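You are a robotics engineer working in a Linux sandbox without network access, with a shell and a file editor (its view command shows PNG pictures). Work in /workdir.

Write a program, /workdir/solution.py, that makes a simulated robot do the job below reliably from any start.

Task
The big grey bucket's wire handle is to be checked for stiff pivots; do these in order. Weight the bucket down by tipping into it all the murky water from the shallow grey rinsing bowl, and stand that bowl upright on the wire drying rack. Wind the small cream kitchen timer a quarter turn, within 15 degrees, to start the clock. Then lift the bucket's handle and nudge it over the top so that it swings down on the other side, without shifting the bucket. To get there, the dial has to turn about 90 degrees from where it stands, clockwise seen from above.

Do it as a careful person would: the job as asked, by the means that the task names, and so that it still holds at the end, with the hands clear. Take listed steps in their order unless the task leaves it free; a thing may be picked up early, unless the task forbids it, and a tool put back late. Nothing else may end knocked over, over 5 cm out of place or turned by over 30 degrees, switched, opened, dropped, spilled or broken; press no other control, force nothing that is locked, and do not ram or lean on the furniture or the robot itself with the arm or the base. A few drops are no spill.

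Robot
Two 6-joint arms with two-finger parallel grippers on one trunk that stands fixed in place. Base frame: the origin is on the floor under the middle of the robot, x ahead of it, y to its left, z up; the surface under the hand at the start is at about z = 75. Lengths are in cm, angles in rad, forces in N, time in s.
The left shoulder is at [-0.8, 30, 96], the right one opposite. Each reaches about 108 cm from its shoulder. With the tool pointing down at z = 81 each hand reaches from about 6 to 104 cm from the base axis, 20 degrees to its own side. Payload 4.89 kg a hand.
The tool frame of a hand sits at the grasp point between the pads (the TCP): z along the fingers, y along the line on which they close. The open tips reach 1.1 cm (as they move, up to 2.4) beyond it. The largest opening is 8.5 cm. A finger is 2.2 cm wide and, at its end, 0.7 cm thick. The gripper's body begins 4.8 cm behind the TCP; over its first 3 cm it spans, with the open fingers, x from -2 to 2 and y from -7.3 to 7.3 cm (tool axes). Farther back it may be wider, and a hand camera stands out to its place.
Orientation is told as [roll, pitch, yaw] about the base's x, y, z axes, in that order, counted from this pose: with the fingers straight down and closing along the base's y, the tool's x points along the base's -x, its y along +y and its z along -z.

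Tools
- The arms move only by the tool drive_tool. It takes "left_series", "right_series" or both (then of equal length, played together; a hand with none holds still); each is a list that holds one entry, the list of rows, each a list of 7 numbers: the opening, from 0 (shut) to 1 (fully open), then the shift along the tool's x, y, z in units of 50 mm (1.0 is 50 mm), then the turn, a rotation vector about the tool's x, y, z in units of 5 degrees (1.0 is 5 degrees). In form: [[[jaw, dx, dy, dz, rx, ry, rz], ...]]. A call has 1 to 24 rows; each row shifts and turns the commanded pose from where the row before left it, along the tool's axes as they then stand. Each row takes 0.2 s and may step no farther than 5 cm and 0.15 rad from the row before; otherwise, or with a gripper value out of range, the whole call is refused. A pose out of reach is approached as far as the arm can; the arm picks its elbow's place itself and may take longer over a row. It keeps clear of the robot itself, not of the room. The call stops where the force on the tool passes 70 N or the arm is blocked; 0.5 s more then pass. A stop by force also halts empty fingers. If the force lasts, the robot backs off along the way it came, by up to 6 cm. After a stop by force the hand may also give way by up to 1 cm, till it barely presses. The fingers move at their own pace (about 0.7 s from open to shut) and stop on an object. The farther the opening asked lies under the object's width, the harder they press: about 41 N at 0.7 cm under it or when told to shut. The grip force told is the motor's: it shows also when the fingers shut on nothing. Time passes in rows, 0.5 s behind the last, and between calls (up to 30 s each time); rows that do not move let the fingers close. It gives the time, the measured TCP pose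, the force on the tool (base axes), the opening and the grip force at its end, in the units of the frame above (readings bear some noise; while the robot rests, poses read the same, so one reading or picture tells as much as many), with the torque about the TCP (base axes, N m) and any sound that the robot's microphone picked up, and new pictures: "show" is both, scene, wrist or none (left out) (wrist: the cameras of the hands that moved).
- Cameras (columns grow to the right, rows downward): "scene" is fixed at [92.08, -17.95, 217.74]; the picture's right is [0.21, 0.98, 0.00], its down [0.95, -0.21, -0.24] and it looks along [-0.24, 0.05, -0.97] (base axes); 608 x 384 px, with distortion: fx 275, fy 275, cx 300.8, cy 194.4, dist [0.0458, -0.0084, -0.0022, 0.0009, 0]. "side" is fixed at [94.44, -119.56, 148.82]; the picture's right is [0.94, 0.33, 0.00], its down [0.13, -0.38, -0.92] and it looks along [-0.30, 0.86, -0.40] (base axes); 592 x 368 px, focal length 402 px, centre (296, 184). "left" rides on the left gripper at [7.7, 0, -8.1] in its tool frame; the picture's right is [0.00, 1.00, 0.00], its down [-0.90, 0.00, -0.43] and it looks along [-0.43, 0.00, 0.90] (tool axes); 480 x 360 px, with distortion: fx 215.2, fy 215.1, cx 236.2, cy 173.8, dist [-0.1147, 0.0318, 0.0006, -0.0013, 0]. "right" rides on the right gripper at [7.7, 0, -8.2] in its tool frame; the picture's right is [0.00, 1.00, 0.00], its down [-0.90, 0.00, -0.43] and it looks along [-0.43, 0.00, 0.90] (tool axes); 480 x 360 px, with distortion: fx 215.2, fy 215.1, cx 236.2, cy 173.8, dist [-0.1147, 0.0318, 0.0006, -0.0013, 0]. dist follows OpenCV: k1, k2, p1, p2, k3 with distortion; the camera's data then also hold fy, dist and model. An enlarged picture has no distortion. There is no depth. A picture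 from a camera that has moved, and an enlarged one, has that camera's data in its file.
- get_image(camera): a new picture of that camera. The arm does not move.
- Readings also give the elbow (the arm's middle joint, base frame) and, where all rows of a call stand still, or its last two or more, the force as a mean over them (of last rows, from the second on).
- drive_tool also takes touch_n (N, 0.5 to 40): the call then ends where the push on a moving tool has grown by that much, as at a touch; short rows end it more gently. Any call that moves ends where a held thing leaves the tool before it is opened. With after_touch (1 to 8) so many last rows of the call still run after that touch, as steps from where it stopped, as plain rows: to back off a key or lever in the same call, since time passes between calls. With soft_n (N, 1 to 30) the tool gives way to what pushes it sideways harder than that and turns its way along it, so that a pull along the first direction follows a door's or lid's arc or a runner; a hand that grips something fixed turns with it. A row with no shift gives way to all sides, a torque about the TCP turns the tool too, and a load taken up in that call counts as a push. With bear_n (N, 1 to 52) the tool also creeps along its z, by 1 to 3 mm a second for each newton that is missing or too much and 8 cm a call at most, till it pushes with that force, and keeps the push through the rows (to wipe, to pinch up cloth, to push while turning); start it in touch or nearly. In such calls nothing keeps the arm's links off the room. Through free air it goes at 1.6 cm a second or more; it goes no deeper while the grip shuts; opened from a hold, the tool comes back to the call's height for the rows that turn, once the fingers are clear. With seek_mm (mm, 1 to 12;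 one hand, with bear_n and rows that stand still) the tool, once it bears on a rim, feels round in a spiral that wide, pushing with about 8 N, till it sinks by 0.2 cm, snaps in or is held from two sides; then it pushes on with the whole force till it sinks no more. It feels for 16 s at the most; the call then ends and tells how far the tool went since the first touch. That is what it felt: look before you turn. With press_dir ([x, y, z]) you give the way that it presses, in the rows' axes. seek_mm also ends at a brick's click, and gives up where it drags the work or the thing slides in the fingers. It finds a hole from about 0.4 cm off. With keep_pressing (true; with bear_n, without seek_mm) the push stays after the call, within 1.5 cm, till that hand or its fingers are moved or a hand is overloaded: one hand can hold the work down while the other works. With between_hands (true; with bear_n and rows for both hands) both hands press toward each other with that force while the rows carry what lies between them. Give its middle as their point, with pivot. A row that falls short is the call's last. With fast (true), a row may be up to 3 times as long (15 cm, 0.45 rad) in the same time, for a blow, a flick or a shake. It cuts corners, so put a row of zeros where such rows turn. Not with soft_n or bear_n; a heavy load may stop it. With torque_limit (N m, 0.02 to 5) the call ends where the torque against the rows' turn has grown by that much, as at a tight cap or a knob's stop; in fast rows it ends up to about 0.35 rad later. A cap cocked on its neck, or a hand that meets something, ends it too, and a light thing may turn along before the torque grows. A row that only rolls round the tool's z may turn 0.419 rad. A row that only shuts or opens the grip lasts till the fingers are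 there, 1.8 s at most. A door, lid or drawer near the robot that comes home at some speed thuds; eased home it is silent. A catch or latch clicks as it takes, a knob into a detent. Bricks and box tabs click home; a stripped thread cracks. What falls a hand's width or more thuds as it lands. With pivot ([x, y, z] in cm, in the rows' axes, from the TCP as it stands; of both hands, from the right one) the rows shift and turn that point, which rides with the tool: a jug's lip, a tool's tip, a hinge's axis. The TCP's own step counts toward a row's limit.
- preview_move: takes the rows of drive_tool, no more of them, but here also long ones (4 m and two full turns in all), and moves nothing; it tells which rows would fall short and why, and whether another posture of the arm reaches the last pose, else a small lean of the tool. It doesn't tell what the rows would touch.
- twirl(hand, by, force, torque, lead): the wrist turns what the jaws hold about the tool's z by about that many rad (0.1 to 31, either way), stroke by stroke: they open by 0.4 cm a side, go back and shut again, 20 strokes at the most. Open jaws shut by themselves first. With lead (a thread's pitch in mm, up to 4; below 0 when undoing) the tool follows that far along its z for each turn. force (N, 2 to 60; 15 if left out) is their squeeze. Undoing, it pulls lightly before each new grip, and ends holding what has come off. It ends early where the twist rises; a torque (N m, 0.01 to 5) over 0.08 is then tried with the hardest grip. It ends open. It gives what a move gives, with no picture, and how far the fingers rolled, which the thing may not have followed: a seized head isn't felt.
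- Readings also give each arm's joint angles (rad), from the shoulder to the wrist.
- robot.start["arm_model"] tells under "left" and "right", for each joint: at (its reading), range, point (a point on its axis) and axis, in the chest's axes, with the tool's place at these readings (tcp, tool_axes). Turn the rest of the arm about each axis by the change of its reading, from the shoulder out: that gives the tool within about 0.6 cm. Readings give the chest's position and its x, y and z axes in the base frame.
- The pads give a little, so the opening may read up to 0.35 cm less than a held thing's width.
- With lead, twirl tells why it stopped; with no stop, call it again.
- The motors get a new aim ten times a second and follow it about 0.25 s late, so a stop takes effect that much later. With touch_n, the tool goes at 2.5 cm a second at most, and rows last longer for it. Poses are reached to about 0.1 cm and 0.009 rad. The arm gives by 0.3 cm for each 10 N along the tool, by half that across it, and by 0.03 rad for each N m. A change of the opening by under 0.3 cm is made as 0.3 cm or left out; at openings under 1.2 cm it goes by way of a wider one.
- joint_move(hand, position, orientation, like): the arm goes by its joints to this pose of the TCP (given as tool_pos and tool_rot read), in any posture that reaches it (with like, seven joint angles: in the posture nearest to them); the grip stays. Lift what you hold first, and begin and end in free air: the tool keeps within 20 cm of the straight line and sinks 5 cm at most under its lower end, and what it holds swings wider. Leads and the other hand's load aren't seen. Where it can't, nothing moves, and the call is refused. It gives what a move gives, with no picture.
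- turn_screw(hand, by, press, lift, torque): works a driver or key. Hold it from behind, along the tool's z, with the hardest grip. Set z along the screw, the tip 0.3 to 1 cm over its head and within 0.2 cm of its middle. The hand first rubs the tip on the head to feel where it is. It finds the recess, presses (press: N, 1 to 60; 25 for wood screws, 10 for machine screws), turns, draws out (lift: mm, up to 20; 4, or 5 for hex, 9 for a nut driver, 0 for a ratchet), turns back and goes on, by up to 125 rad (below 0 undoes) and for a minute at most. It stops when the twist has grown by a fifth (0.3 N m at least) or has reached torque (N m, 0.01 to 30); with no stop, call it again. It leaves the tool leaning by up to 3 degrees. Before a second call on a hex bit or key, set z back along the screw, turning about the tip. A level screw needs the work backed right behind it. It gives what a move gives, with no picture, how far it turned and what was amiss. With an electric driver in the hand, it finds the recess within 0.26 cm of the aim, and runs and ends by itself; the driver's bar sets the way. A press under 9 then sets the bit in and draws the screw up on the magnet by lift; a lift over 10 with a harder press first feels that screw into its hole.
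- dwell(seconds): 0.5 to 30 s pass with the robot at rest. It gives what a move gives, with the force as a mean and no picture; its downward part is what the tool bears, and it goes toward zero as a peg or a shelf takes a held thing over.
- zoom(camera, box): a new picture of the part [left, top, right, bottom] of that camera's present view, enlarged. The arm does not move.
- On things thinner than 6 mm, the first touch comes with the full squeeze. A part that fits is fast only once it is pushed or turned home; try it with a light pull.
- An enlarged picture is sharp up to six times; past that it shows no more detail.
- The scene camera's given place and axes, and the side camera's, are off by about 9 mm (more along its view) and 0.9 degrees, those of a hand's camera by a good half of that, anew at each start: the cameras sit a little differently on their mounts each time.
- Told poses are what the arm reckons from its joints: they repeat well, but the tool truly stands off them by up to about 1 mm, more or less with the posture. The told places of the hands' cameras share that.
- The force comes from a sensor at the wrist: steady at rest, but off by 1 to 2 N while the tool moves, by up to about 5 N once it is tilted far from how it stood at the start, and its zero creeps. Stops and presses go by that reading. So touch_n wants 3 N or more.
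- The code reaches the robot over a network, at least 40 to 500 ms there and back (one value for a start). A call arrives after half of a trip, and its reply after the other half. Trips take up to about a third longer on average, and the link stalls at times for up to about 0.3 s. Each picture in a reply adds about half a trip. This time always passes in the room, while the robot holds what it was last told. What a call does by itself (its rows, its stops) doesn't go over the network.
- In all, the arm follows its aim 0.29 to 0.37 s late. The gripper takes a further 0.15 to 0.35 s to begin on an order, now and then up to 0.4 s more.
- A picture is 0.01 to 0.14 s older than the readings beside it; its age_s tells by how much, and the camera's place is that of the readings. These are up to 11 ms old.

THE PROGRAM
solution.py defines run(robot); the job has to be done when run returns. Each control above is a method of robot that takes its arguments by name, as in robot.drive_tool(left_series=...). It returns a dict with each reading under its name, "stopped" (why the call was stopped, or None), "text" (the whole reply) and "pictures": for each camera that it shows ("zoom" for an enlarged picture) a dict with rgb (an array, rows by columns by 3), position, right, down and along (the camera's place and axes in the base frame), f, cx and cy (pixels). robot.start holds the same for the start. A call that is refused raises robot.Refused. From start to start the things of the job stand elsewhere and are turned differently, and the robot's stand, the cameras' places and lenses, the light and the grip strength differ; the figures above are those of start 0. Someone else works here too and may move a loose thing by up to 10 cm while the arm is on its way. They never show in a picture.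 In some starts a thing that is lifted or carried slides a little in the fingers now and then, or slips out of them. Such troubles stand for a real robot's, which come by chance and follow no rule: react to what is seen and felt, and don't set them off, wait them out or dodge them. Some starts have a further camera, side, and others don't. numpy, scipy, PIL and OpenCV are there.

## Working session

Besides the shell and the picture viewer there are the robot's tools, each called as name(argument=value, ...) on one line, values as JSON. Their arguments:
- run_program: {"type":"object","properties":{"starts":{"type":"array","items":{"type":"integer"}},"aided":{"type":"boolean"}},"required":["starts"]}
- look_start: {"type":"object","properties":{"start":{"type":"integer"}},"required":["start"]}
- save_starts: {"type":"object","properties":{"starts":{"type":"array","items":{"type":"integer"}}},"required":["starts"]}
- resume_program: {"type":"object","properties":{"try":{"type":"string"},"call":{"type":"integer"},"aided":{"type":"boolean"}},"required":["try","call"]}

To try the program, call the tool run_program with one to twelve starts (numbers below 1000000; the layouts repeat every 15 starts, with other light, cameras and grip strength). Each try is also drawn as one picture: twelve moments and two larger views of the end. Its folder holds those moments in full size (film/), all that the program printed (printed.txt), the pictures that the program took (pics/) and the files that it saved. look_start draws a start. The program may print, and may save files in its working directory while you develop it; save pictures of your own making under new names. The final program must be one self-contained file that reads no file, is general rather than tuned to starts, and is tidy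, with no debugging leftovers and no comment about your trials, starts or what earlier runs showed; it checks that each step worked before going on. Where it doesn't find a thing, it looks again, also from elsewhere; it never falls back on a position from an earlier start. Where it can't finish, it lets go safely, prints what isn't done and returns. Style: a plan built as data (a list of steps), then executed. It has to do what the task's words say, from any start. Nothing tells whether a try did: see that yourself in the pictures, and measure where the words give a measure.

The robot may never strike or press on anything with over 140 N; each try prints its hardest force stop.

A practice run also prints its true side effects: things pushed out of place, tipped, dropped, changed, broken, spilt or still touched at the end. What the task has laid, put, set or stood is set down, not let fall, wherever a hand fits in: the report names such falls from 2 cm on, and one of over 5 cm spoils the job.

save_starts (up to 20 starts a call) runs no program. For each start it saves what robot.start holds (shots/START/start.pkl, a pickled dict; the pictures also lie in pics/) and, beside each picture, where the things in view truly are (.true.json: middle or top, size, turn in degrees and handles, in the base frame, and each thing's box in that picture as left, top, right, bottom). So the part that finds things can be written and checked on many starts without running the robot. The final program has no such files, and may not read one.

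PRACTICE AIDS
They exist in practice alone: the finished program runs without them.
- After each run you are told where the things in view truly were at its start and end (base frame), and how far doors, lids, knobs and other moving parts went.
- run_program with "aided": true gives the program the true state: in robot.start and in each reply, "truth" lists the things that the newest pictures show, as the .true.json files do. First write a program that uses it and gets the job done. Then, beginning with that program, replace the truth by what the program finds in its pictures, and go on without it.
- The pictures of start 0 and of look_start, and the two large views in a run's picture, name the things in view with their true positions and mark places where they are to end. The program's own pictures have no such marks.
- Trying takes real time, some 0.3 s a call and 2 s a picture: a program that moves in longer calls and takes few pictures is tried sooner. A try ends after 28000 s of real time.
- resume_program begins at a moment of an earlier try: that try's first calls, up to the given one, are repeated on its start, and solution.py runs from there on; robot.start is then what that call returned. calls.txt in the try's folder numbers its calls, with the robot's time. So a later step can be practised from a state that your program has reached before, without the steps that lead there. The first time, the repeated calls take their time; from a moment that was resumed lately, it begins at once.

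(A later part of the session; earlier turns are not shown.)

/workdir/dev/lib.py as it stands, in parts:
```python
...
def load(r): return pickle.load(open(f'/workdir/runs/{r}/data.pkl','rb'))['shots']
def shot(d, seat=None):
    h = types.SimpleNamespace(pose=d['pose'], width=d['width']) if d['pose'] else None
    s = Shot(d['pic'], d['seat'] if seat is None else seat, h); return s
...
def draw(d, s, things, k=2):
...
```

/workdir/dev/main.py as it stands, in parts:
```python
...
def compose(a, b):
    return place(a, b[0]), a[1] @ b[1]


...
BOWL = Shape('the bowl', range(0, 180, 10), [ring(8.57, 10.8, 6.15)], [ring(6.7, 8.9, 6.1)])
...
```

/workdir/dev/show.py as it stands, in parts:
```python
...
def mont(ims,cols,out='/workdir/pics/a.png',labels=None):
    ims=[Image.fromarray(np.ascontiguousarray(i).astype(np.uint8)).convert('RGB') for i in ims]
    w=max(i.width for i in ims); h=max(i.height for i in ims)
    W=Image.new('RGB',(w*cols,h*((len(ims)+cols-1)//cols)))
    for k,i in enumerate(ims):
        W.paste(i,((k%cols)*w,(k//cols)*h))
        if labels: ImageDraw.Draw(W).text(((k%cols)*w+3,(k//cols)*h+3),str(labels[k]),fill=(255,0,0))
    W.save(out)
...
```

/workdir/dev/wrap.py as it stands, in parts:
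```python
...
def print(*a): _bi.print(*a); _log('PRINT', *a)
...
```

```bash
cd /workdir/dev; sed -n 420,800p main.py
```

```text
    red = (shot.sample(shot.project(strip(-0.55, -0.2))) @ [1, -0.5, -0.5]).mean(0)
    weight = np.clip((facing - 0.5) * 5, 0, 1) * shot.shows(strip(-0.55, 1.6)).all(0)
    return Band(ink(0.15, 0.4).mean(0), ink(0.8, 1.6), red - np.median(red[facing > 0.5]), weight)


def merge(bands):
    weight = sum(band.weight for band in bands)
    layers = [sum(band[i] * band.weight for band in bands) / np.maximum(weight, 1e-6) for i in range(3)]
    return Band(*layers, np.minimum(weight, 1))


def tick_strength(band):
    """Share of the ink's variation that comes as one tick a minute."""
    ticks = (band.ticks - band.ticks @ band.weight / max(band.weight.sum(), 1)) * band.weight
    wave = abs(ticks @ np.exp(2j * np.pi * np.arange(360) / 6))
    return wave / np.sqrt((ticks @ ticks + 0.02) * (band.weight @ band.weight + 1))


def red_mark(band):
    """Bearing of the pointer on the timer's base, or None."""
    red = band.red * (band.weight > 0.3)
    near = np.arange(-5, 6) + red.argmax()
    return np.average(near, weights=np.maximum(red[near % 360], 0) ** 2) if red.max() > 0.15 else None


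def dial_turn(before, after, expected):
    """How far the dial went clockwise against the pointer between two bands, and how well their numerals match."""
    old, new = (gaussian_filter(band.numerals, (1.5, 0.8), mode=('nearest', 'wrap')) for band in (before, after))
    base_turn = red_mark(before) - red_mark(after)

    def likeness(shift):
        weight = np.broadcast_to(after.weight * np.roll(before.weight, -shift), new.shape).ravel() + 1e-9
        c = np.cov(new.ravel(), np.roll(old, -shift, 1).ravel(), aweights=weight)
        return c[0, 1] / np.sqrt(c[0, 0] * c[1, 1] + 1e-12) * min(1, 6 * weight.mean())

    shift = max(range(360), key=lambda s: likeness(s) - abs(wrap(s - base_turn - expected)) / 900)
    return wrap(shift - base_turn), likeness(shift)


def handle_contrast(shot, bucket, side):
    """How much brighter the handle's white grip is than the wall below and beside it, if it rests toward a bearing."""
    along = heading(side + 90)
    middle = bucket[0] + HANDLE_PIVOT * Z + HANDLE_RADIUS * turn(along, HANDLE_REST) @ Z
    up = unit(np.cross(along, middle - shot.eye))

    def brightness(lengths, heights):
        points = np.array([[middle + a * along + b * up for a in lengths] for b in heights])
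        return np.median(shot.sample(shot.project(points)).mean(-1)) if shot.shows(points).mean() > 0.7 else np.nan

    body, on, below = np.linspace(-3, 3, 7), (-0.55, -0.3, 0), (-1.4, -1.8)
    steps = [brightness(body, on) - brightness(body, below)]
    for end in (-GRIP_HALF, GRIP_HALF):
        steps.append(brightness(end * np.array([0.8, 0.88]), on) - brightness(end * np.array([1.1, 1.18]), on))
    return np.nan_to_num(np.min(steps))


def viewpoint(target, distance, azimuth, dip, steeper=0):
    """The tool pose from which its camera sees a point along a bearing and so far below the level.

    The camera looks right at the point, or steeper down by so much.
    """
    sight, aim = (turn(Z, azimuth) @ turn(Y, angle) @ X for angle in (dip, dip + steeper))
    R = frame(aim, heading(azimuth + 90)) @ frame(CAMERA_AIM, Y).T
    return np.asarray(target, float) - distance * sight - R @ CAMERA_PLACE, R


# ---------------------------------------------------------------- moving

class Hand:
    """One arm with its gripper and camera; the held bowl lay at `grasped` in the tool frame and now lies at `load`."""

    def __init__(self, robot, side):
        self.robot, self.side = robot, side
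        self.jaw, self.seat = 1.0, FIXED
        self.load = self.grasped = None
        self.read(robot.start)

    def read(self, reply):
        self.pose = (np.array(reply[f'{self.side}_tool_pos'], float),
                     Rotation.from_euler('xyz', reply[f'{self.side}_tool_rot']).as_matrix() @ DOWN)
        self.width = reply[f'{self.side}_grip_width']
        self.force = np.array(reply[f'{self.side}_contact_force'], float)
        if self.load and self.width < 0.5:
            self.load = None
            raise Trouble('the bowl slipped out of the fingers')
        return reply

    def rows(self, way, step, swing):
        rows, (p, R) = [], self.pose
        for goal, attitude in way:
            spin = rotvec(R.T @ attitude)
            count = max(1, int(np.ceil(max(np.linalg.norm(goal - p) / step, np.degrees(np.linalg.norm(spin)) / swing))))
            for _ in range(count):
                rows.append([float(v) for v in (self.jaw, *(goal - p) @ R / count / 5, *np.degrees(spin) / count / 5)])
                R = R @ Rotation.from_rotvec(spin / count).as_matrix()
            p = goal
        return rows

    def drive(self, rows, **options):
        return self.read(self.robot.drive_tool(**{f'{self.side}_series': [rows]}, **options))['stopped']

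    def reaches(self, way):
        try:
            reply = self.robot.preview_move(**{f'{self.side}_series': [self.rows(way, 200, 170)]})
        except self.robot.Refused:
            return False
        return 'every row is in reach' in reply['text']

    def feel(self, way, step=4.5, **options):
        """Follow the way; tell why it was cut short, if it was."""
        rows = self.rows(way, step, 8)
        for first in range(0, len(rows), 24):
            if stopped := self.drive(rows[first:first + 24], **options):
                return stopped
        return None

    def move(self, way, step=4.5, **options):
        stopped = self.feel(way, step, **options)
        if apart(self.pose, way[-1]) > 0.8 or angle_between(self.pose, way[-1]) > 0.06:
            raise Trouble(f'the {self.side} hand did not get where it was sent ({stopped or "out of reach"})')

    def route(self, goal, floor, then):
        """A way to the goal that crosses at the floor's height or above and leaves `then` in reach, or None."""
        start, end = raised(self.pose, floor), raised(goal, floor)
        for long_way in (False, True):
            way = [start, *between(start, end, (1 / 3, 2 / 3, 1), long_way), goal]
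            if self.reaches(way + then):
                return way
        return None

    def travel(self, goal, floor=CLEAR, then=()):
        """Go to the goal if there is a route, and tell whether there was."""
        way = self.route(goal, floor, list(then))
        if way:
            self.move(way)
        return bool(way)

    def grip(self, jaw):
        self.jaw = jaw
        self.drive([[jaw, 0, 0, 0, 0, 0, 0]])

    def weigh(self, seconds):
        self.read(self.robot.dwell(seconds=seconds))
        return -self.force[2]

    def look(self):
        return Shot(self.robot.get_image(camera=self.side)['pictures'][self.side], self.seat, self)

    def zoom(self, shot, point, radius):
        """An enlarged picture of what a shot from the present pose shows around a point."""
        size = np.array(shot.tones.shape[1::-1])
        half = np.minimum(np.maximum(radius * shot.focal / np.linalg.norm(point - shot.eye), size / 12), size / 2)
        middle = np.clip(shot.project(point), half, size - half)
        box = [int(v) for v in (*(middle - half), *(middle + half))]
        return Shot(self.robot.zoom(camera=self.side, box=box)['pictures']['zoom'], self.seat, self)

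    def holding(self, bowl):
        """The tool pose that puts the held bowl at a pose."""
        return compose(bowl, inverse(self.load))

    def bowl(self):
        return compose(self.pose, self.load)


# ---------------------------------------------------------------- the job

# Views as (point looked at, distance, bearing, dip); the second round is for what the first doesn't find.
SURVEY = [[((47, 2, TABLE + 20), 45, 80, 72), ((50, -25, TABLE), 58, 0, 85), ((45, -45, TABLE), 52, -75, 65),
           ((80, -40, TABLE), 52, -30, 65), ((88, -20, TABLE), 52, -65, 65), ((100, -20, TABLE), 48, 10, 60)],
          [((80, 15, TABLE), 58, 45, 60), ((70, -20, TABLE), 60, 20, 75), ((80, -60, TABLE), 55, -30, 65),
           ((40, -65, TABLE), 55, -110, 70), ((50, -10, TABLE), 60, 60, 70)]]
REST = {'left': (np.array([5.0, 92, TABLE + 55]), turn(Z, 100) @ DOWN),
        'right': (np.array([42.0, -38, TABLE + 42]), DOWN)}
BOWL_JAW, BOWL_LEAN, BOWL_DEPTH = 0.55, 25, 2.05
POUR_TILT = 105
DIAL_JAW, DIAL_PRESS = 0.6, 9
QUARTER_TURN, RUN_DOWN = 90, 7


class Job:
    """The hands, and all that is known so far."""

    def __init__(self, robot):
        self.robot = robot
        self.left, self.right = Hand(robot, 'left'), Hand(robot, 'right')
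        self.survey = []
        self.scene_seat = FIXED
        self.bowl = self.bucket = self.rack = self.timer = None
        self.dial_at_start = self.wound = None
        self.handle_side = None
        self.done = set()

    def scene(self):
        return Shot(self.robot.get_image(camera='scene')['pictures']['scene'], self.scene_seat)


def rest(hand):
    """Take a hand up and out of the way; the left one swings out round its shoulder."""
    if hand.side == 'left' and hand.pose[0][1] < 40:
        hand.travel((np.array([40.0, 50, TABLE + 55]), turn(Z, 40) @ DOWN))
    if apart(hand.pose, REST[hand.side]) > 2 and not hand.travel(REST[hand.side]):
        raise Trouble(f'the {hand.side} arm has no way to its rest')


def make_room(job):
    rest(job.left)


def survey_table(job):
    """Find the bowl, the bucket and the rack, and from their outlines how the cameras really sit."""
    hand, shapes = job.right, (BOWL, BUCKET, RACK)
    job.survey = shots = [hand.look()]
    for views in SURVEY:
        shots += [hand.look() for view in views if hand.travel(viewpoint(*view))]
        areas = [REACH] * len(shapes)
        for reaches in (WIDE, NARROW):
            guesses = [(shape, best_match(shape, shots, area)[1]) for shape, area in zip(shapes, areas)]
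            found = fit(guesses, shots, seat=hand.seat, reaches=reaches)
            hand.seat = found.seat
            areas = [around(pose) if quality > 0.5 else REACH for pose, quality in zip(found.poses, found.quality)]
        missing = [shape.name for shape, quality in zip(shapes, found.quality) if quality < 0.4]
        if not missing:
            job.bowl, job.bucket, job.rack = found.poses
            job.scene_seat = fit(list(zip(shapes, found.poses)), [job.scene()], FIXED, FIXED, reaches=(4, 3, 2, 1, 0.6)).seat
            return
    raise Trouble(' and '.join(missing) + ' not found')


def find_again(job, shape, pose, azimuth=0, **options):
    """Where a thing stands now: from here, else from above it and from other sides."""
    hand = job.right
    found = refind(shape, pose, [hand.look()], **options)
    for side, dip in ((0, 65), (-60, 65), (60, 65), (0, 50)):
        if not found and hand.travel(raised(viewpoint(pose[0], 50, azimuth + side, dip), CLEAR)):
            found = refind(shape, pose, [hand.look()], **options)
    if not found:
        raise Trouble(f'{shape.name} is no longer to be seen')
    return found


def bowl_grasp(bowl, azimuth):
    """The tool pose with the fingers round the flange, leaning in toward the bowl's middle along a bearing."""
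    inward = heading(azimuth)
    edge = place(bowl, (BOWL_HEIGHT - 0.45) * Z - oval_edge(7.4, 9.8, inward @ bowl[1]))
    return backed((edge, frame(turn(heading(azimuth + 90), -BOWL_LEAN) @ -Z, -inward)), -BOWL_DEPTH)


def lifted(bowl):
    """Where the bowl goes first: up, and a little toward the robot, where the arm has more reach."""
    return shifted(bowl, 22 * Z - 8 * (bowl[0][0] > 70) * X)


def watch_load(hand):
    """Look how the bowl lies in the fingers, where it may sag about the flange."""
    shot = hand.look()
    about, hinge = inverse(hand.grasped)[0], np.r_[0, 0, 0, hand.grasped[1][0]]
    guesses = [nudged(compose(hand.pose, hand.grasped), np.radians(sag) * hinge, about) for sag in range(-16, 17, 4)]
    fits = [fit([(BOWL, guess)], [shot], IN_HAND, about=about, reaches=(1.0, 0.6, 0.4)) for guess in guesses]
    best = max(fits, key=lambda f: f.quality[0] - 0.5 * angle_between(f.poses[0], hand.bowl()))
    if best.quality[0] > 0.4:
        hand.load = compose(inverse(hand.pose), best.poses[0])
    shot.load = hand.bowl()
    return shot


def carry(hand, goal, rows):
    """Take the bowl to a pose with a soft start and stop, and see how it lies then."""
    hand.move([hand.holding(pose) for pose in between(hand.bowl(), goal, eased(rows))])
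    return watch_load(hand)


def seek_bowl(job):
    """Look all over the table and the rack for a bowl that is not where it was left."""
    hand = job.right
    shots = [hand.look() for view in SURVEY[0] if hand.travel(viewpoint(*view))]
    quality, bowl = max(best_match(BOWL, shots, REACH), best_match(BOWL, shots, around(job.rack, 8), TABLE + RACK_HEIGHT),
                        key=itemgetter(0))
    if quality < 0.4:
        raise Trouble('the bowl is not to be seen standing upright')
    return bowl


def take_bowl(job):
    hand = job.right
    hand.jaw = BOWL_JAW
    bowl, job.bowl = job.bowl or seek_bowl(job), None
    gaps = [(7, 4), (5.5, 0)]
    for _ in range(6):
        away = bearing(bowl[0] - [0, -42, 0]) if bowl[0][0] > 70 else -170
        across = away + wrap(2 * (yaw_of(bowl) - away)) / 2
        back, up = gaps[0]
        for azimuth in across + np.array([5, -5, -20, 20, -35, 35, -50]):
            grasp = bowl_grasp(bowl, azimuth)
            onward = [grasp, shifted(grasp, 3 * Z), shifted(grasp, lifted(bowl)[0] - bowl[0])]
            hover = shifted(backed(grasp, back), up * Z)
            near = apart(hand.pose, hover) < 7
            if hand.travel(hover, hover[0][2] if near else TABLE + 27 + 8 * (bowl[0][0] < 85), onward):
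                break
        else:
            raise Trouble('the bowl is out of reach')
        aimed, bowl = bowl, find_again(job, BOWL, bowl)
        gaps = gaps[1:] if apart(aimed, bowl) < 1.5 and apart(hand.pose, hover) < 1 else [(7, 4), (5.5, 0)]
        if not gaps:
            break
    else:
        raise Trouble('the bowl does not stay put')
    grasp = bowl_grasp(bowl, azimuth)
    hand.move([backed(grasp, 4.5), grasp], 1, touch_n=5)
    hand.grip(0)
    if not 0.9 < hand.width < 2.4:
        raise Trouble("the fingers did not close on the bowl's flange")
    job.bowl = bowl
    hand.load = hand.grasped = compose(inverse(hand.pose), bowl)
    carry(hand, shifted(bowl, 3 * Z), 7)
    if hand.bowl()[0][2] < bowl[0][2] + 1:
        raise Trouble('the bowl did not come up with the hand')


HAND_CORNERS = np.array([(x, y, z) for x in (5, 11) for y in (-3, 3) for z in (-6, -11)])


def pouring(hand, bucket, azimuth, side, tilt):
    """The bowl's pose with its lip over the bucket's middle, tipped toward one side of where the fingers point."""
    grip_bearing = bearing(-hand.load[1][1])
    toward = heading(grip_bearing + side)
    R = turn(Z, azimuth - grip_bearing) @ turn(np.cross(Z, toward), tilt)
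    lip = oval_edge(*BOWL_HALF, toward) + BOWL_HEIGHT * Z
    corners = np.vstack([lip, oval_edge(5.5, 7.8, toward), place(inverse(hand.load), HAND_CORNERS)])
    drop = ((lip - corners) @ R[2]).max()
    return bucket[0] + (BUCKET_HEIGHT + 3 + drop) * Z - R @ lip, R


def bring_over_bucket(job):
    """Carry the bowl level to where the pouring starts; gives the bearing and side to pour with."""
    hand = job.right
    level = standing(*hand.bowl()[0], yaw_of(hand.bowl()))
    if level[0][2] < TABLE + 15:
        level = lifted(level)
        carry(hand, level, 14)
    gate = job.bucket[0] + 30 * unit((level[0] - job.bucket[0]) * [1, 1, 0]) + (BUCKET_HEIGHT + 4.5) * Z
    shot = carry(hand, (gate, turn(Z, 15 - bearing(-hand.pose[1][:, 1])) @ level[1]), 16)
    way = None
    for _ in range(4):
        seen = refind(BUCKET, job.bucket, [shot, job.scene()], 0.25)
        if not seen:
            raise Trouble('the bucket is no longer to be seen')
        if apart(seen, job.bucket) > 2:
            job.bucket = seen
        elif way:
            return way
        for way in ((-5, -75), (10, -75), (-20, -75), (10, -55), (30, -75), (-40, -20), (0, 0)):
            if hand.reaches([hand.holding(pouring(hand, job.bucket, *way, t)) for t in np.linspace(0, POUR_TILT, 6)]):
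                break
        else:
            raise Trouble('the arm cannot tip the bowl over the bucket')
        shot = carry(hand, pouring(hand, job.bucket, *way, 0), 18)
    raise Trouble('the bucket does not stay put')


def tip_water(job):
    hand = job.right
    azimuth, side = bring_over_bucket(job)
    full = hand.weigh(1)

    def tip(start, end, rows):
        hand.move([hand.holding(pouring(hand, job.bucket, azimuth, side, t)) for t in np.linspace(start, end, rows + 1)[1:]])

    for start, end, rows in ((0, 40, 20), (40, 75, 18), (75, POUR_TILT, 12)):
        tip(start, end, rows)
        watch_load(hand)
    weights = [hand.weigh(1.5), hand.weigh(1.5)]
    while abs(weights[-1] - weights[-2]) > 0.2 and len(weights) < 6:
        weights.append(hand.weigh(1.5))
    steepest = tilt_of(hand.bowl())
    tip(POUR_TILT, 0, 22)
    empty = hand.weigh(1)
    print(f'bowl tipped to {steepest:.0f} degrees, about {100 * (full - empty):.0f} ml poured')
    if steepest < 92:
        raise Trouble('the bowl was not tipped far enough to be empty')
```

```bash
cd /workdir/dev; sed -n 800,1200p main.py; cat wrap.py fake1.py lib.py ed.py summ.py
```

```text
def set_down(hand, bowl):
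    """Lower the bowl from just above a pose till it stands, let go and draw back."""
    carry(hand, shifted(bowl, 2.5 * Z), 8)
    for _ in range(3):
        touched = hand.feel([hand.holding(shifted(bowl, -2 * Z))], 0.2, touch_n=3)
        if hand.bowl()[0][2] < bowl[0][2] + 1.4:
            break
    else:
        raise Trouble('something is in the way under the bowl')
    if not touched:
        raise Trouble('the bowl found nothing to stand on')
    let_go(hand)


def let_go(hand):
    hand.load = None
    hand.grip(max(BOWL_JAW, hand.jaw))
    hand.move([backed(hand.pose, 6), shifted(backed(hand.pose, 7), 12 * Z)], 1.5)


def hold_over_rack(job, height):
    """Bring the bowl to a height over the rack, wide of the bucket; gives the pose in which it is to stand."""
    hand, rack = job.right, job.rack
    away = (rack[0] - job.bucket[0]) * [1, 1, 0]
    aside = unit(away) * np.clip(33 - np.linalg.norm(away), 0, 6)
    grip_bearing = bearing(-hand.load[1][1])
    for yaw in sorted(yaw_of(rack) + np.array([0, 180]), key=lambda a: heading(a + grip_bearing)[0]):
        goal = standing(*rack[0][:2], TABLE + RACK_HEIGHT, yaw)
        over = hand.holding(shifted(goal, aside + height * Z))
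        near = np.linalg.norm((over[0] - hand.pose[0])[:2]) < 2
        if hand.travel(over, over[0][2] if near else CLEAR, [hand.holding(goal)]):
            return goal
    raise Trouble('the rack is out of reach')


def rack_bowl(job):
    hand = job.right
    watch_load(hand)
    heights = [24, 8]
    for _ in range(6):
        goal = hold_over_rack(job, heights[0])
        seen = refind(RACK, job.rack, [watch_load(hand)], 0.4) or refind(RACK, job.rack, [job.scene()], 0.35)
        if seen and apart(seen, job.rack) > 2:
            job.rack, heights = seen, [24, 8]
        elif not (heights := heights[1:]):
            break
    else:
        raise Trouble('the rack does not stay put')
    set_down(hand, goal)
    job.bowl = None
    job.bowl = find_again(job, BOWL, goal, -170, leeway=ON_RACK)
    if apart(job.bowl, goal) > 2.5 or tilt_of(job.bowl) > 6:
        raise Trouble('the bowl does not stand squarely on the rack')


def read_band(hand, timer):
    """Look closely at the timer from where the hand is: its pose and its band."""
    shot = hand.look()
    timer = refind(TIMER, timer, [shot], 0.25) or timer
    close = hand.zoom(shot, timer[0] + 3.5 * Z, 5.5)
    timer = fit([(TIMER, timer)], [close], reaches=(0.8, 0.4, 0.2)).poses[0]
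    return timer, unroll(close, timer)


def find_timer(job):
    """Of the small round things on the table, the timer is the one with minute ticks round it."""
    hand, shots = job.right, job.survey
    for views in ([], SURVEY[0], SURVEY[1]):
        shots = [hand.look() for view in views if hand.travel(viewpoint(*view))] or shots
        for pose in timer_candidates(shots)[:3]:
            if any(hand.travel(raised(viewpoint(pose[0], 48, azimuth, 55), CLEAR)) for azimuth in (-110, -60, 0)):
                timer, band = read_band(hand, pose)
                if tick_strength(band) > 0.25:
                    return timer
    raise Trouble('the timer not found')


def band_from(job, side):
    """The timer's band as seen from about a bearing, or None if the hand can't get there."""
    hand = job.right
    for azimuth in side + 180 + np.array([0, 15, -15]):
        view = job.timer[0] + 19 * Z - 9 * heading(azimuth), turn(Z, azimuth) @ DOWN
        if hand.travel(view, view[0][2] if apart(hand.pose, view) < 30 else CLEAR):
            timer, band = read_band(hand, job.timer)
            if tick_strength(band) > 0.25:
                job.timer = timer
                return band
    return None


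def study_dial(job):
    """Read the dial all round before it is touched."""
    job.right.jaw = 1.0
    job.timer = find_timer(job)
    first = bearing(job.right.pose[1][:, 0]) - 45
    bands = [band for side in first + np.arange(0, 360, 90) if (band := band_from(job, side))]
    if len(bands) < 3 or red_mark(merge(bands)) is None:
        raise Trouble("the timer's scale and pointer could not be read")
    job.dial_at_start = merge(bands)


def dial_reading(job):
    """How far the dial stands turned from where it was at first."""
    bands = []
    for side in red_mark(job.dial_at_start) + np.array([0, -70, 70, 180]):
        if band := band_from(job, side):
            bands.append(band)
            if red_mark(merge(bands)) is not None:
                turned, likeness = dial_turn(job.dial_at_start, merge(bands), job.wound)
                if likeness > 0.7:
                    return turned
    raise Trouble("the timer's dial could not be read")


def twist_dial(job, degrees):
    """Grip the dial from above and turn it clockwise, pressing down so that the base stays."""
    hand = job.right
    for _ in range(4):
        timer = job.timer
        midway = bearing(job.bowl[0] - timer[0])
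        present = bearing(-hand.pose[1][:, 0])
        sides = sorted((midway, midway + 180), key=lambda a: abs(wrap(a + degrees / 2 - present)))
        for yaw in [side + degrees / 2 + off for off in (0, 20, -20, 45) for side in sides]:
            grasp, wound = ((timer[0] + 5.6 * Z, turn(Z, a) @ DOWN) for a in (yaw, yaw - degrees))
            if hand.travel(backed(grasp, 6), TABLE + 19, [grasp, wound]):
                break
        else:
            raise Trouble('the timer is out of reach')
        job.timer = find_again(job, TIMER, timer, -90, least=0.25)
        if apart(job.timer, timer) < 1 and apart(hand.pose, grasp) < 7:
            break
    else:
        raise Trouble('the timer does not stay put')
    grasp = job.timer[0] + 5.6 * Z, grasp[1]
    hand.move([backed(grasp, 3.5), grasp], 1.5, touch_n=6)
    hand.grip(DIAL_JAW)
    if abs(hand.width - 2 * TIMER_RADIUS) > 0.5:
        raise Trouble('the fingers did not close on the dial')
    count = int(abs(degrees) / 6.5) + 1
    hand.drive([[DIAL_JAW, 0, 0, 0, 0, 0, 0]] * 3, bear_n=DIAL_PRESS)
    hand.drive([[DIAL_JAW, 0, 0, 0, 0, 0, float(degrees) / count / 5]] * count, bear_n=DIAL_PRESS)
    hand.grip(1.0)
    hand.move([raised(hand.pose, TABLE + 19)], 2.5)


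def wind_timer(job):
    """Wind a little past the quarter, since the dial runs back while the rest is done."""
    goal = QUARTER_TURN + RUN_DOWN
    turned = 0 if job.wound is None else dial_reading(job)
    for _ in range(3):
        job.wound = goal
        if not -10 < turned - goal < 5:
            twist_dial(job, goal - turned)
            turned = dial_reading(job)
    print(f'dial turned by {turned:.0f} degrees')
    if not -10 < turned - goal < 5:
        raise Trouble('the dial does not stand at a quarter turn')


def hand_for(job, side):
    """The hand that works on one side of the bucket, with the other one out of its way."""
    hand, other = (job.left, job.right) if heading(side)[1] > 0.5 else (job.right, job.left)
    rest(other)
    return hand


def see_handle(job, side):
    """The bearing near `side` toward which the handle's grip is seen to rest, or None."""
    hand = hand_for(job, side)
    hand.jaw = 1.0
    target = job.bucket[0] + HANDLE_PIVOT * Z + 12 * heading(side)
    for off, dip, steeper in ((0, 45, 0), (0, 48, 17), (20, 52, 13), (-20, 52, 13)):
        if hand.travel(viewpoint(target, 30, side + 180 + off, dip, steeper)):
            shot = hand.look()
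            fit([(BUCKET, job.bucket)], [shot], FIXED, hand.seat, reaches=(2.5, 1.5, 1.0, 0.6, 0.4))
            sides = side + np.arange(-12, 12.1, 0.5)
            contrast = np.array([handle_contrast(shot, job.bucket, s) for s in sides])
            if contrast.max() > 0.1:
                return np.median(sides[contrast > contrast.max() / 2])
    return None


def measure_bucket(job):
    """The bucket's pose from right above it, seen with the hand turned two ways."""
    rest(job.left)
    hand = job.right
    hand.jaw = 1.0
    for _ in range(3):
        rim = job.bucket[0] + BUCKET_HEIGHT * Z
        shots = [hand.look() for choices in ((-20, -40, 0), (85, 60, 110))
                 if any(hand.travel(viewpoint(rim, 33, a, dip, 65 - dip)) for dip in (78, 68) for a in choices)]
        shots = shots or [hand.look()]
        quality, bucket = best_match(BUCKET, shots, around(job.bucket), count=2)
        for _ in range(2):
            quality, bucket = settle(BUCKET, facing_its_spout(bucket, shots), shots)
        if quality > 0.4:
            moved, job.bucket = apart(bucket, job.bucket), facing_its_spout(bucket, shots)
            if moved < 3:
                return
    raise Trouble("the bucket's rim could not be measured")


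def prod(bucket, side, swing):
    """The tool pose in which the side of the shut fingers, as a ramp, holds the handle `swing` degrees off upright."""
    out = heading(side)
    along = np.cross(Z, out)
    slope = np.interp(swing, [-15, 40], [85, 55])
    fingers, ramp = turn(along, -slope) @ -out, turn(along, -slope) @ Z
    middle = bucket[0] + HANDLE_PIVOT * Z + HANDLE_RADIUS * turn(along, swing) @ Z
    overlap = np.interp(swing, [45, 65, 76, 82, 93], [2.0, 1.1, 1.1, 1.6, 1.85])
    return middle - (GRIP_RADIUS + 1.1) * ramp + (overlap - 2.4) * fingers, frame(fingers, -along)


def push_over(job, side):
    """Slide the shut fingers under the grip, and let it ride up them and over the top."""
    hand, out, bucket = hand_for(job, side), heading(side), job.bucket
    under = shifted(prod(bucket, side, HANDLE_REST), -Z)
    rise = [prod(bucket, side, swing) for swing in np.linspace(HANDLE_REST, 60, 12)]
    over = [prod(bucket, side, swing) for swing in np.linspace(56, -15, 19)]
    hand.jaw = 0
    if not hand.travel(shifted(under, 5 * out + 5 * Z), then=[under, *rise[::5], *over[::6]]):
        raise Trouble("the bucket's handle is out of reach")
    hand.move([shifted(under, 3 * out)])
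    seen = refind(BUCKET, bucket, [job.scene()], 0.3)
    if seen and apart(seen, bucket) > 2:
        raise Trouble('the bucket has been moved')
    hand.move([under], 0.7, touch_n=4)
    hand.move(rise)
    hand.move(over)
    hand.move([shifted(hand.pose, 5 * out + 6 * Z)], 1.5)


def swing_handle(job):
    measure_bucket(job)
    sides = [side for side in yaw_of(job.bucket) + np.array([0, 180])
             if job.handle_side is None or abs(wrap(side - job.handle_side)) < 90]
    seen = next((s for side in sides if (s := see_handle(job, side)) is not None), None)
    if seen is not None:
        job.handle_side = seen
        push_over(job, seen)
    if job.handle_side is None:
        raise Trouble("the bucket's handle not found")
    if see_handle(job, job.handle_side + 180) is None:
        raise Trouble('the handle does not hang on the other side')


def withdraw(job):
    rest(job.left)
    rest(job.right)


def step_back(job):
    """After trouble: the right hand gets clear, with the bowl if it holds it."""
    hand = job.right
    if hand.load:
        hand.feel([hand.holding(shifted(standing(*hand.bowl()[0], yaw_of(hand.bowl())), 2 * Z))], 1)
        return
    if 'rack' not in job.done:
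        job.done.discard('take')
        job.bowl = None
    hand.grip(max(hand.jaw, BOWL_JAW) if hand.width < 5 else 1.0)
    hand.feel([backed(hand.pose, 6), raised(backed(hand.pose, 6), TABLE + 25)], 2)


def give_up(job):
    """Put a held bowl back where it stood and take the hand away."""
    hand = job.right
    if hand.load:
        above = hand.holding(lifted(job.bowl))
        if hand.travel(above):
            carry(hand, shifted(job.bowl, 4 * Z), 14)
            set_down(hand, job.bowl)
    withdraw(job)


Step = namedtuple('Step', 'key what act tries')

PLAN = [
    Step('room', 'take the left arm out of the way', make_room, 2),
    Step('survey', 'find the bowl, the bucket and the rack', survey_table, 2),
    Step('take', 'take hold of the bowl', take_bowl, 4),
    Step('pour', 'tip the water into the bucket', tip_water, 3),
    Step('rack', 'stand the bowl on the rack', rack_bowl, 3),
    Step('study', 'find the timer and read its dial', study_dial, 2),
    Step('wind', 'wind the timer a quarter turn', wind_timer, 3),
    Step('swing', "swing the bucket's handle over", swing_handle, 3),
    Step('clear', 'take the hands clear', withdraw, 2),
]


def attempt(job, act, what):
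    """Do one thing; tell whether it went without trouble."""
    try:
        act(job)
    except (Trouble, job.robot.Refused) as trouble:
        print(f'{what}: {trouble}')
        return False
    return True


def run(robot):
    job, failures = Job(robot), Counter()
    while left_to_do := [step for step in PLAN if step.key not in job.done]:
        step = left_to_do[0]
        if attempt(job, step.act, step.what):
            job.done.add(step.key)
            continue
        failures[step.key] += 1
        attempt(job, step_back, 'step back')
        if failures[step.key] >= step.tries:
            attempt(job, give_up, 'let go safely')
            print('not done: ' + '; '.join(step.what for step in left_to_do))
            return
    print('all done')


# ---- development wrapper (not part of the final program)
import pickle as _pk, sys as _sys, builtins as _bi, time as _tm, traceback as _tb
np.set_printoptions(precision=2, suppress=True, linewidth=200)
_LOG = open('log.txt', 'w'); _D = []; _T = {}; _now = [0.0]
def _log(*a): _bi.print('%6.1f' % _now[0], *a, file=_LOG, flush=True)
def print(*a): _bi.print(*a); _log('PRINT', *a)
def _who():
    f = _sys._getframe(2); out = []
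    while f and len(out) < 3:
        if f.f_code.co_name not in ('<genexpr>', '<listcomp>', 'g', 'attempt', 'run', '_run', '<lambda>'): out.append(f.f_code.co_name)
        f = f.f_back
    return '<'.join(out)
def _true(shape):
    try:
        if shape is BOWL: t = _T['grey rinsing bowl']; return np.array(t['centre']), t['yaw'] + 90, t['tilt']
        if shape is BUCKET: t = _T['slop bucket']; return np.array(t['centre']), t['yaw'] - 90, 0
        if shape is RACK: t = _T['wire drying rack']; return np.array(t.get('top') or t['centre']), t['yaw'] + 90, 0
        return np.array(_T['dial']['centre']), 0, 0
    except KeyError: return None
def _err(shape, pose):
    t = _true(shape)
    if pose is None: return None
    if t is None: return pose[0], round(float(yaw_of(pose)))
    if shape is BOWL: return 'err', place(pose, 3.2 * Z) - t[0], 'yaw %.1f tilt %.1f/%s' % (wrap(2 * (yaw_of(pose) - t[1])) / 2, tilt_of(pose), t[2])
    return 'err', (pose[0] - t[0])[:2], 'yaw %.1f' % (0 if shape is TIMER else wrap(yaw_of(pose) - t[1]) if shape is BUCKET else wrap(2 * (yaw_of(pose) - t[1])) / 2)
class _Proxy:
    def __init__(s, r): s._r = r; s.start = r.start; s.Refused = r.Refused; s._note(r.start)
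    def _note(s, rep):
        if 't' in rep: _now[0] = rep['t']
        t = rep.get('truth')
        if t: _T.update({x['name']: x for x in (t['things'] if isinstance(t, dict) else t)})
    def __getattr__(s, n):
        def call(**k):
            rep = getattr(s._r, n)(**k); s._note(rep)
            if n == 'preview_move' and 'every row is in reach' not in rep['text']: _log('  preview:', rep['text'][:120].replace('\n', ' | '))
            if n == 'drive_tool' and rep['stopped']: _log('  STOP', rep['stopped'][:110], rep['right_contact_force'], rep['right_grip_width'])
            if n == 'dwell': _log('  dwell', rep['right_contact_force'])
            return rep
        return call
_init = Shot.__init__
def _shot(s, picture, seat=FIXED, hand=None):
    _init(s, picture, seat, hand); s.n = len(_D)
    _D.append(dict(tag=_who(), pic=picture, seat=seat, pose=hand and hand.pose, width=hand and hand.width, load=hand and hand.load, truth=dict(_T), t=_now[0]))
Shot.__init__ = _shot
_fit = fit
def _f(e): return None if e is None else ' '.join(str(x) for x in e)
def fit(things, shots, *a, **k):
    r = _fit(things, shots, *a, **k); who = _who()
    if not who.startswith(('settle', 'watch_load')):
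        _log('  fit', who.split('<')[0], [s.n for s in shots][-3:], *['| %s q%.2f %s' % (sh.name[4:], q, _f(_err(sh, p))) for (sh, _), p, q in zip(things, r.poses, r.quality)], *(['seat', r.seat[:3], np.degrees(r.seat[3:])] if r.seat.any() else []))
    _Q.append(r.quality[0])
    return r
_Q = []
def _spy(name):
    f = globals()[name]
    def g(*a, **k):
        del _Q[:]; r = f(*a, **k)
        if name == 'refind': _log('  refind', _who().split('<')[0], a[0].name[4:], [s.n for s in a[2]], np.array(_Q), _f(_err(a[0], r)))
        elif name == 'watch_load': _log('  watch', r.n, np.array(_Q), _f(_err(BOWL, r.load)), 'sag %.1f' % np.degrees(angle_between(a[0].load, a[0].grasped)))
        elif name == 'see_handle': _log('  see_handle %.0f' % a[1], r, 'contrast %.2f' % max(_C or [-9])); del _C[:]
        elif name == 'facing_its_spout': _log('  spout', _f(_err(BUCKET, r)))
        elif name == 'handle_contrast': _C.append(r)
        else: _log(' ', name, np.array(r))
        return r
    globals()[name] = g
_C = []
for _n in ('refind', 'tick_strength', 'dial_turn', 'handle_contrast', 'watch_load', 'see_handle', 'facing_its_spout'): _spy(_n)
_attempt = attempt
def attempt(job, act, what):
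    _log('==', what); t = _tm.process_time(); r = _attempt(job, act, what); _log('== end', r, 'cpu %.1f' % (_tm.process_time() - t), 'w', job.right.width); return r
_run = run
def run(robot):
    try: _run(_Proxy(robot))
    finally: _pk.dump({'shots': _D}, open('data.pkl', 'wb'))
_rng = np.random.default_rng()
def _off(pose, name):
    a = _rng.uniform(0, 360); d = _rng.uniform(4, 10); y = _rng.uniform(-20, 20); _log('FAKE', name, a, d, y)
    return standing(*(pose[0] + d * heading(a)), yaw_of(pose) + y)
_att2 = attempt
def attempt(job, act, what):
    r = _att2(job, act, what)
    if act is survey_table: job.bowl, job.bucket, job.rack = _off(job.bowl, 'bowl'), _off(job.bucket, 'bucket'), _off(job.rack, 'rack')
    if act is study_dial: job.timer = _off(job.timer, 'timer')
    if act is wind_timer: job.bucket = _off(job.bucket, 'bucket')
    return r
import pickle, numpy as np, importlib, types
import main as M
from main import *
from show import mont
np.set_printoptions(precision=2, suppress=True, linewidth=200)
def load(r): return pickle.load(open(f'/workdir/runs/{r}/data.pkl','rb'))['shots']
def shot(d, seat=None):
    h = types.SimpleNamespace(pose=d['pose'], width=d['width']) if d['pose'] else None
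    s = Shot(d['pic'], d['seat'] if seat is None else seat, h); return s
def true(d, shape):
    T = d['truth']
    if shape is BOWL: t = T['grey rinsing bowl']; return standing(*t['centre'][:2], t['centre'][2]-3.2, t['yaw']+90)
    if shape is BUCKET: t = T['slop bucket']; return standing(*t['centre'][:2], TABLE, t['yaw']-90)
    if shape is RACK: t = T['wire drying rack']; return standing(*(t.get('top') or t['centre'])[:2], TABLE, t['yaw']+90)
    return standing(*T['dial']['centre'][:2], TABLE)
def draw(d, s, things, k=2):
    import cv2
    im = cv2.resize(d['pic']['rgb'], None, fx=k, fy=k, interpolation=cv2.INTER_CUBIC)
    for shape, pose in things:
        for c in shape.curves:
            P = place(pose, c.points)
            for p, ok in zip(s.project(P), s.shows(P)):
                cv2.circle(im, tuple(int(round((v+0.5)*k-0.5)) for v in p), 1, (0,255,0) if ok else (255,0,0), -1)
    return im
s=open('main.py').read()
def rep(a,b):
    global s
    assert s.count(a)==1,(s.count(a),a)
    s=s.replace(a,b)
def block(start,end,new):
    global s
    a=s.index(start); b=s.index(end,a); s=s[:a]+new+s[b:]
def save(): open('main.py','w').write(s)
import sys,re,glob,numpy as np
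def nums(s): return [float(x) for x in re.findall(r'-?\d+\.?\d*',s)]
for d in sorted(glob.glob(f'/workdir/runs/{sys.argv[1]}*'),key=lambda p:(p.split('_')[0],int(p.split('start')[-1]))):
    try: L=open(d+'/log.txt').read().split('\n')
    except FileNotFoundError: continue
    o=[d.split('/')[-1]]
    sv=[l for l in L if 'fit survey' in l]
    if len(sv)>1: o.append('sv%d '%(len(sv)-1)+'/'.join(re.findall(r'q(\d\.\d+)',sv[-2])))
    for key,pat in (('bowl','refind find_again bowl'),('bkt','refind bring_over'),('rack','refind rack_bowl'),('tim','refind find_again timer'),('rb','refind read_band'),('push','refind push')):
        ls=[l for l in L if pat in l]
        if not ls: continue
        q=[max(nums(re.findall(r'\[(.*?)\]',l)[1])) for l in ls]
        e=[np.linalg.norm(nums(re.findall(r'err \[(.*?)\]',l)[0])) for l in ls if 'err [' in l]
        o.append('%s%d q%.2f e%.1f%s'%(key,len(ls),min(q),max(e or [0]),' NONE' if any(l.endswith('None') for l in ls) else ''))
    ls=[l for l in L if ' watch ' in l]
    if ls: o.append('watch q%.2f e%.1f sag%.0f'%(min(max(nums(re.findall(r'\[(.*?)\]',l)[0])) for l in ls),max([np.linalg.norm(nums(re.findall(r'err \[(.*?)\]',l)[0])) for l in ls if 'err [' in l] or [0]),max(nums(l)[-1] for l in ls)))
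    t=[nums(l)[-1] for l in L if 'tick_strength' in l]
    if t: o.append('tick%d %.2f'%(len(t),min(t)))
    o+= ['dial '+re.findall(r'\[(.*?)\]',l)[0].strip() for l in L if 'dial_turn' in l]
    o.append('hc '+'/'.join(l.split()[-1] for l in L if '  see_handle' in l))
    o.append('prev%d'%sum('preview:' in l for l in L))
    print(' | '.join(o))
    for l in L:
        if ('PRINT' in l and not re.search('bowl tipped|dial turned|all done',l)) or ('STOP' in l and 'as much as was asked' not in l): print('     ',l[:200])
```

```bash
cd /workdir/dev; grep -n "watch\|dwell\|STOP\|PRINT\|==" ../runs/015_start40/log.txt | head -50; ls ../runs | tail -60 | tr '\n' ' '
```

```text
1:   0.0 == take the left arm out of the way
2:   8.3 == end True cpu 0.0 w 8.53
3:   8.3 == find the bowl, the bucket and the rack
9:  26.8 == end True cpu 8.2 w 8.53
13:  26.8 == take hold of the bowl
17:  56.4   watch 10 [0.28 0.29 0.29 0.15 0.32 0.53 0.36 0.32 0.17] err [-0.18 -0.04  0.03] yaw 1.9 tilt 2.4/1 sag 2.1
18:  56.4 == end True cpu 1.0 w 1.47
19:  56.4 == tip the water into the bucket
20:  60.4   watch 11 [0.33 0.35 0.42 0.31 0.27 0.31 0.38 0.5  0.34] err [-0.05  0.12  2.91] yaw 0.5 tilt 11.2/9 sag 13.2
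21:  65.0   watch 12 [0.28 0.37 0.52 0.33 0.24 0.32 0.3  0.38 0.3 ] err [0.57 0.24 2.75] yaw 0.4 tilt 0.2/20 sag 13.2
23:  70.6   watch 14 [0.29 0.26 0.22 0.46 0.22 0.26 0.35 0.24 0.22] err [-0.38 -0.07  0.12] yaw 0.9 tilt 16.2/15 sag 4.3
25:  73.4   dwell [0.1, -2.6, 2.4]
26:  78.9   watch 16 [0.16 0.32 0.45 0.46 0.38 0.24 0.18 0.23 0.24] err [-1.02 -0.09  0.35] yaw 11.3 tilt 38.8/40 sag 4.2
27:  83.7   watch 17 [0.4  0.21 0.38 0.36 0.53 0.67 0.32 0.36 0.4 ] err [-0.37  0.05 -0.06] yaw 46.3 tilt 73.6/75 sag 2.9
28:  88.3   watch 18 [0.29 0.32 0.29 0.46 0.47 0.43 0.3  0.25 0.35] err [-0.74 -0.33  0.12] yaw -46.2 tilt 106.1/107 sag 1.3
29:  90.9   dwell [-0.7, 2.3, -8.4]
30:  93.1   dwell [-0.9, 2.3, -8.6]
31: 100.1   dwell [0.1, -0.7, -0.4]
32: 100.1 PRINT bowl tipped to 106 degrees, about -280 ml poured
33: 100.1 == end True cpu 1.8 w 1.6
34: 100.1 == stand the bowl on the rack
35: 100.1   watch 19 [0.26 0.21 0.35 0.41 0.54 0.37 0.35 0.39 0.23] err [-0.77  0.01  0.09] yaw 0.3 tilt 0.7/2 sag 1.4
37: 108.0   watch 20 [0.29 0.23 0.24 0.2  0.49 0.32 0.41 0.32 0.42] err [ 0.21  0.07 -0.03] yaw 1.0 tilt 0.8/1 sag 1.9
39: 111.0   watch 21 [0.41 0.31 0.33 0.33 0.4  0.3  0.3  0.4  0.31] err [0.22 0.05 0.01] yaw 1.4 tilt 0.3/1 sag 1.9
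41: 114.5   watch 22 [0.28 0.27 0.33 0.21 0.71 0.38 0.36 0.28 0.34] err [ 0.2  -0.01  0.26] yaw 1.9 tilt 1.9/2 sag 1.9
43: 117.9   watch 23 [0.26 0.26 0.29 0.34 0.72 0.73 0.24 0.29 0.28] err [0.16 0.02 0.22] yaw 1.8 tilt 0.2/1 sag 2.1
44: 121.8   STOP stopped in row 14 (right hand): the force on the tool changed by as much as was asked; the commanded pose now  [0.8, -0.2, -1.0] 1.55
46: 126.7 == end True cpu 2.4 w 4.68
47: 126.7 == find the timer and read its dial
63: 154.2 == end True cpu 7.8 w 8.48
65: 154.2 == wind the timer a quarter turn
74: 183.2 PRINT dial turned by 94 degrees
75: 183.2 == end True cpu 0.6 w 8.53
77: 183.2 == swing the bucket's handle over
90: 236.7 == end True cpu 1.9 w 0.0
91: 236.7 == take the hands clear
92: 246.6 == end True cpu 0.0 w 0.0
93: 246.6 PRINT all done
002_start0 003_start0 004_start0 005_start0 006_start0 007_start1 007_start2 007_start20 007_start21 007_start3 007_start8 008_start3 009_start2 009_start20 009_start21 010_start22 010_start23 010_start24 010_start25 010_start26 010_start27 011_start28 011_start29 012_start28 012_start29 013_start30 013_start31 013_start35 013_start38 014_start32 014_start33 014_start34 014_start36 014_start37 014_start39 014_start40 014_start41 014_start42 014_start53 015_start40 015_start41 015_start43 015_start44 015_start53 
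```

```bash
cd /workdir/dev; cat show.py; cat > t9.py <<'E'
from lib import *
D=load('015_start40')
ims=[]
for i in (10,11,12,13,14,15):
    d=D[i]; s=shot(d); print(i,d['tag'],d['truth']['grey rinsing bowl'])
    ims.append(draw(d,s,[(BOWL,compose(d['pose'],d['load']))] if d['load'] else [],k=1))
mont(ims,3)
E
python t9.py
```

```text
import sys,pickle,numpy as np
from PIL import Image, ImageDraw
def mont(ims,cols,out='/workdir/pics/a.png',labels=None):
    ims=[Image.fromarray(np.ascontiguousarray(i).astype(np.uint8)).convert('RGB') for i in ims]
    w=max(i.width for i in ims); h=max(i.height for i in ims)
    W=Image.new('RGB',(w*cols,h*((len(ims)+cols-1)//cols)))
    for k,i in enumerate(ims):
        W.paste(i,((k%cols)*w,(k//cols)*h))
        if labels: ImageDraw.Draw(W).text(((k%cols)*w+3,(k//cols)*h+3),str(labels[k]),fill=(255,0,0))
    W.save(out)
def load(r): return pickle.load(open(f'/workdir/runs/{r}/data.pkl','rb'))
if __name__=='__main__':
    runs=sys.argv[1].split(','); tags=sys.argv[3:]; ims=[];L=[]
    for r in runs:
        for s in load(r)['shots']:
            if any(s['tag']==t or (t.endswith('*') and s['tag'].startswith(t[:-1])) for t in tags): ims.append(s['pic']['rgb']); L.append(r+' '+s['tag'])
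    mont(ims,int(sys.argv[2]),labels=L)
10 look<watch_load<carry {'name': 'grey rinsing bowl', 'centre': [99.7, -22.0, 81.5], 'size': [21.8, 17.0, 6.4], 'yaw': -50.0, 'tilt': 1, 'foot_top_z': [78.1, 84.9]}
11 look<watch_load<carry {'name': 'grey rinsing bowl', 'centre': [91.6, -22.0, 102.0], 'size': [21.8, 17.0, 6.4], 'yaw': -49.0, 'tilt': 9, 'foot_top_z': [97.2, 106.8]}
12 look<watch_load<carry {'name': 'grey rinsing bowl', 'centre': [75.1, -6.3, 106.4], 'size': [21.8, 17.0, 6.4], 'yaw': -80.0, 'tilt': 20, 'foot_top_z': [100.1, 112.7]}
13 scene<bring_over_bucket<tip_water {'name': 'grey rinsing bowl', 'centre': [75.1, -6.3, 106.4], 'size': [21.8, 17.0, 6.4], 'yaw': -80.0, 'tilt': 20, 'foot_top_z': [100.1, 112.7]}
14 look<watch_load<carry {'name': 'grey rinsing bowl', 'centre': [46.2, 20.8, 105.7], 'size': [21.8, 17.0, 6.4], 'yaw': -102.0, 'tilt': 15, 'foot_top_z': [100.2, 111.2]}
15 scene<bring_over_bucket<tip_water {'name': 'grey rinsing bowl', 'centre': [46.2, 20.8, 105.7], 'size': [21.8, 17.0, 6.4], 'yaw': -102.0, 'tilt': 15, 'foot_top_z': [100.2, 111.2]}
```

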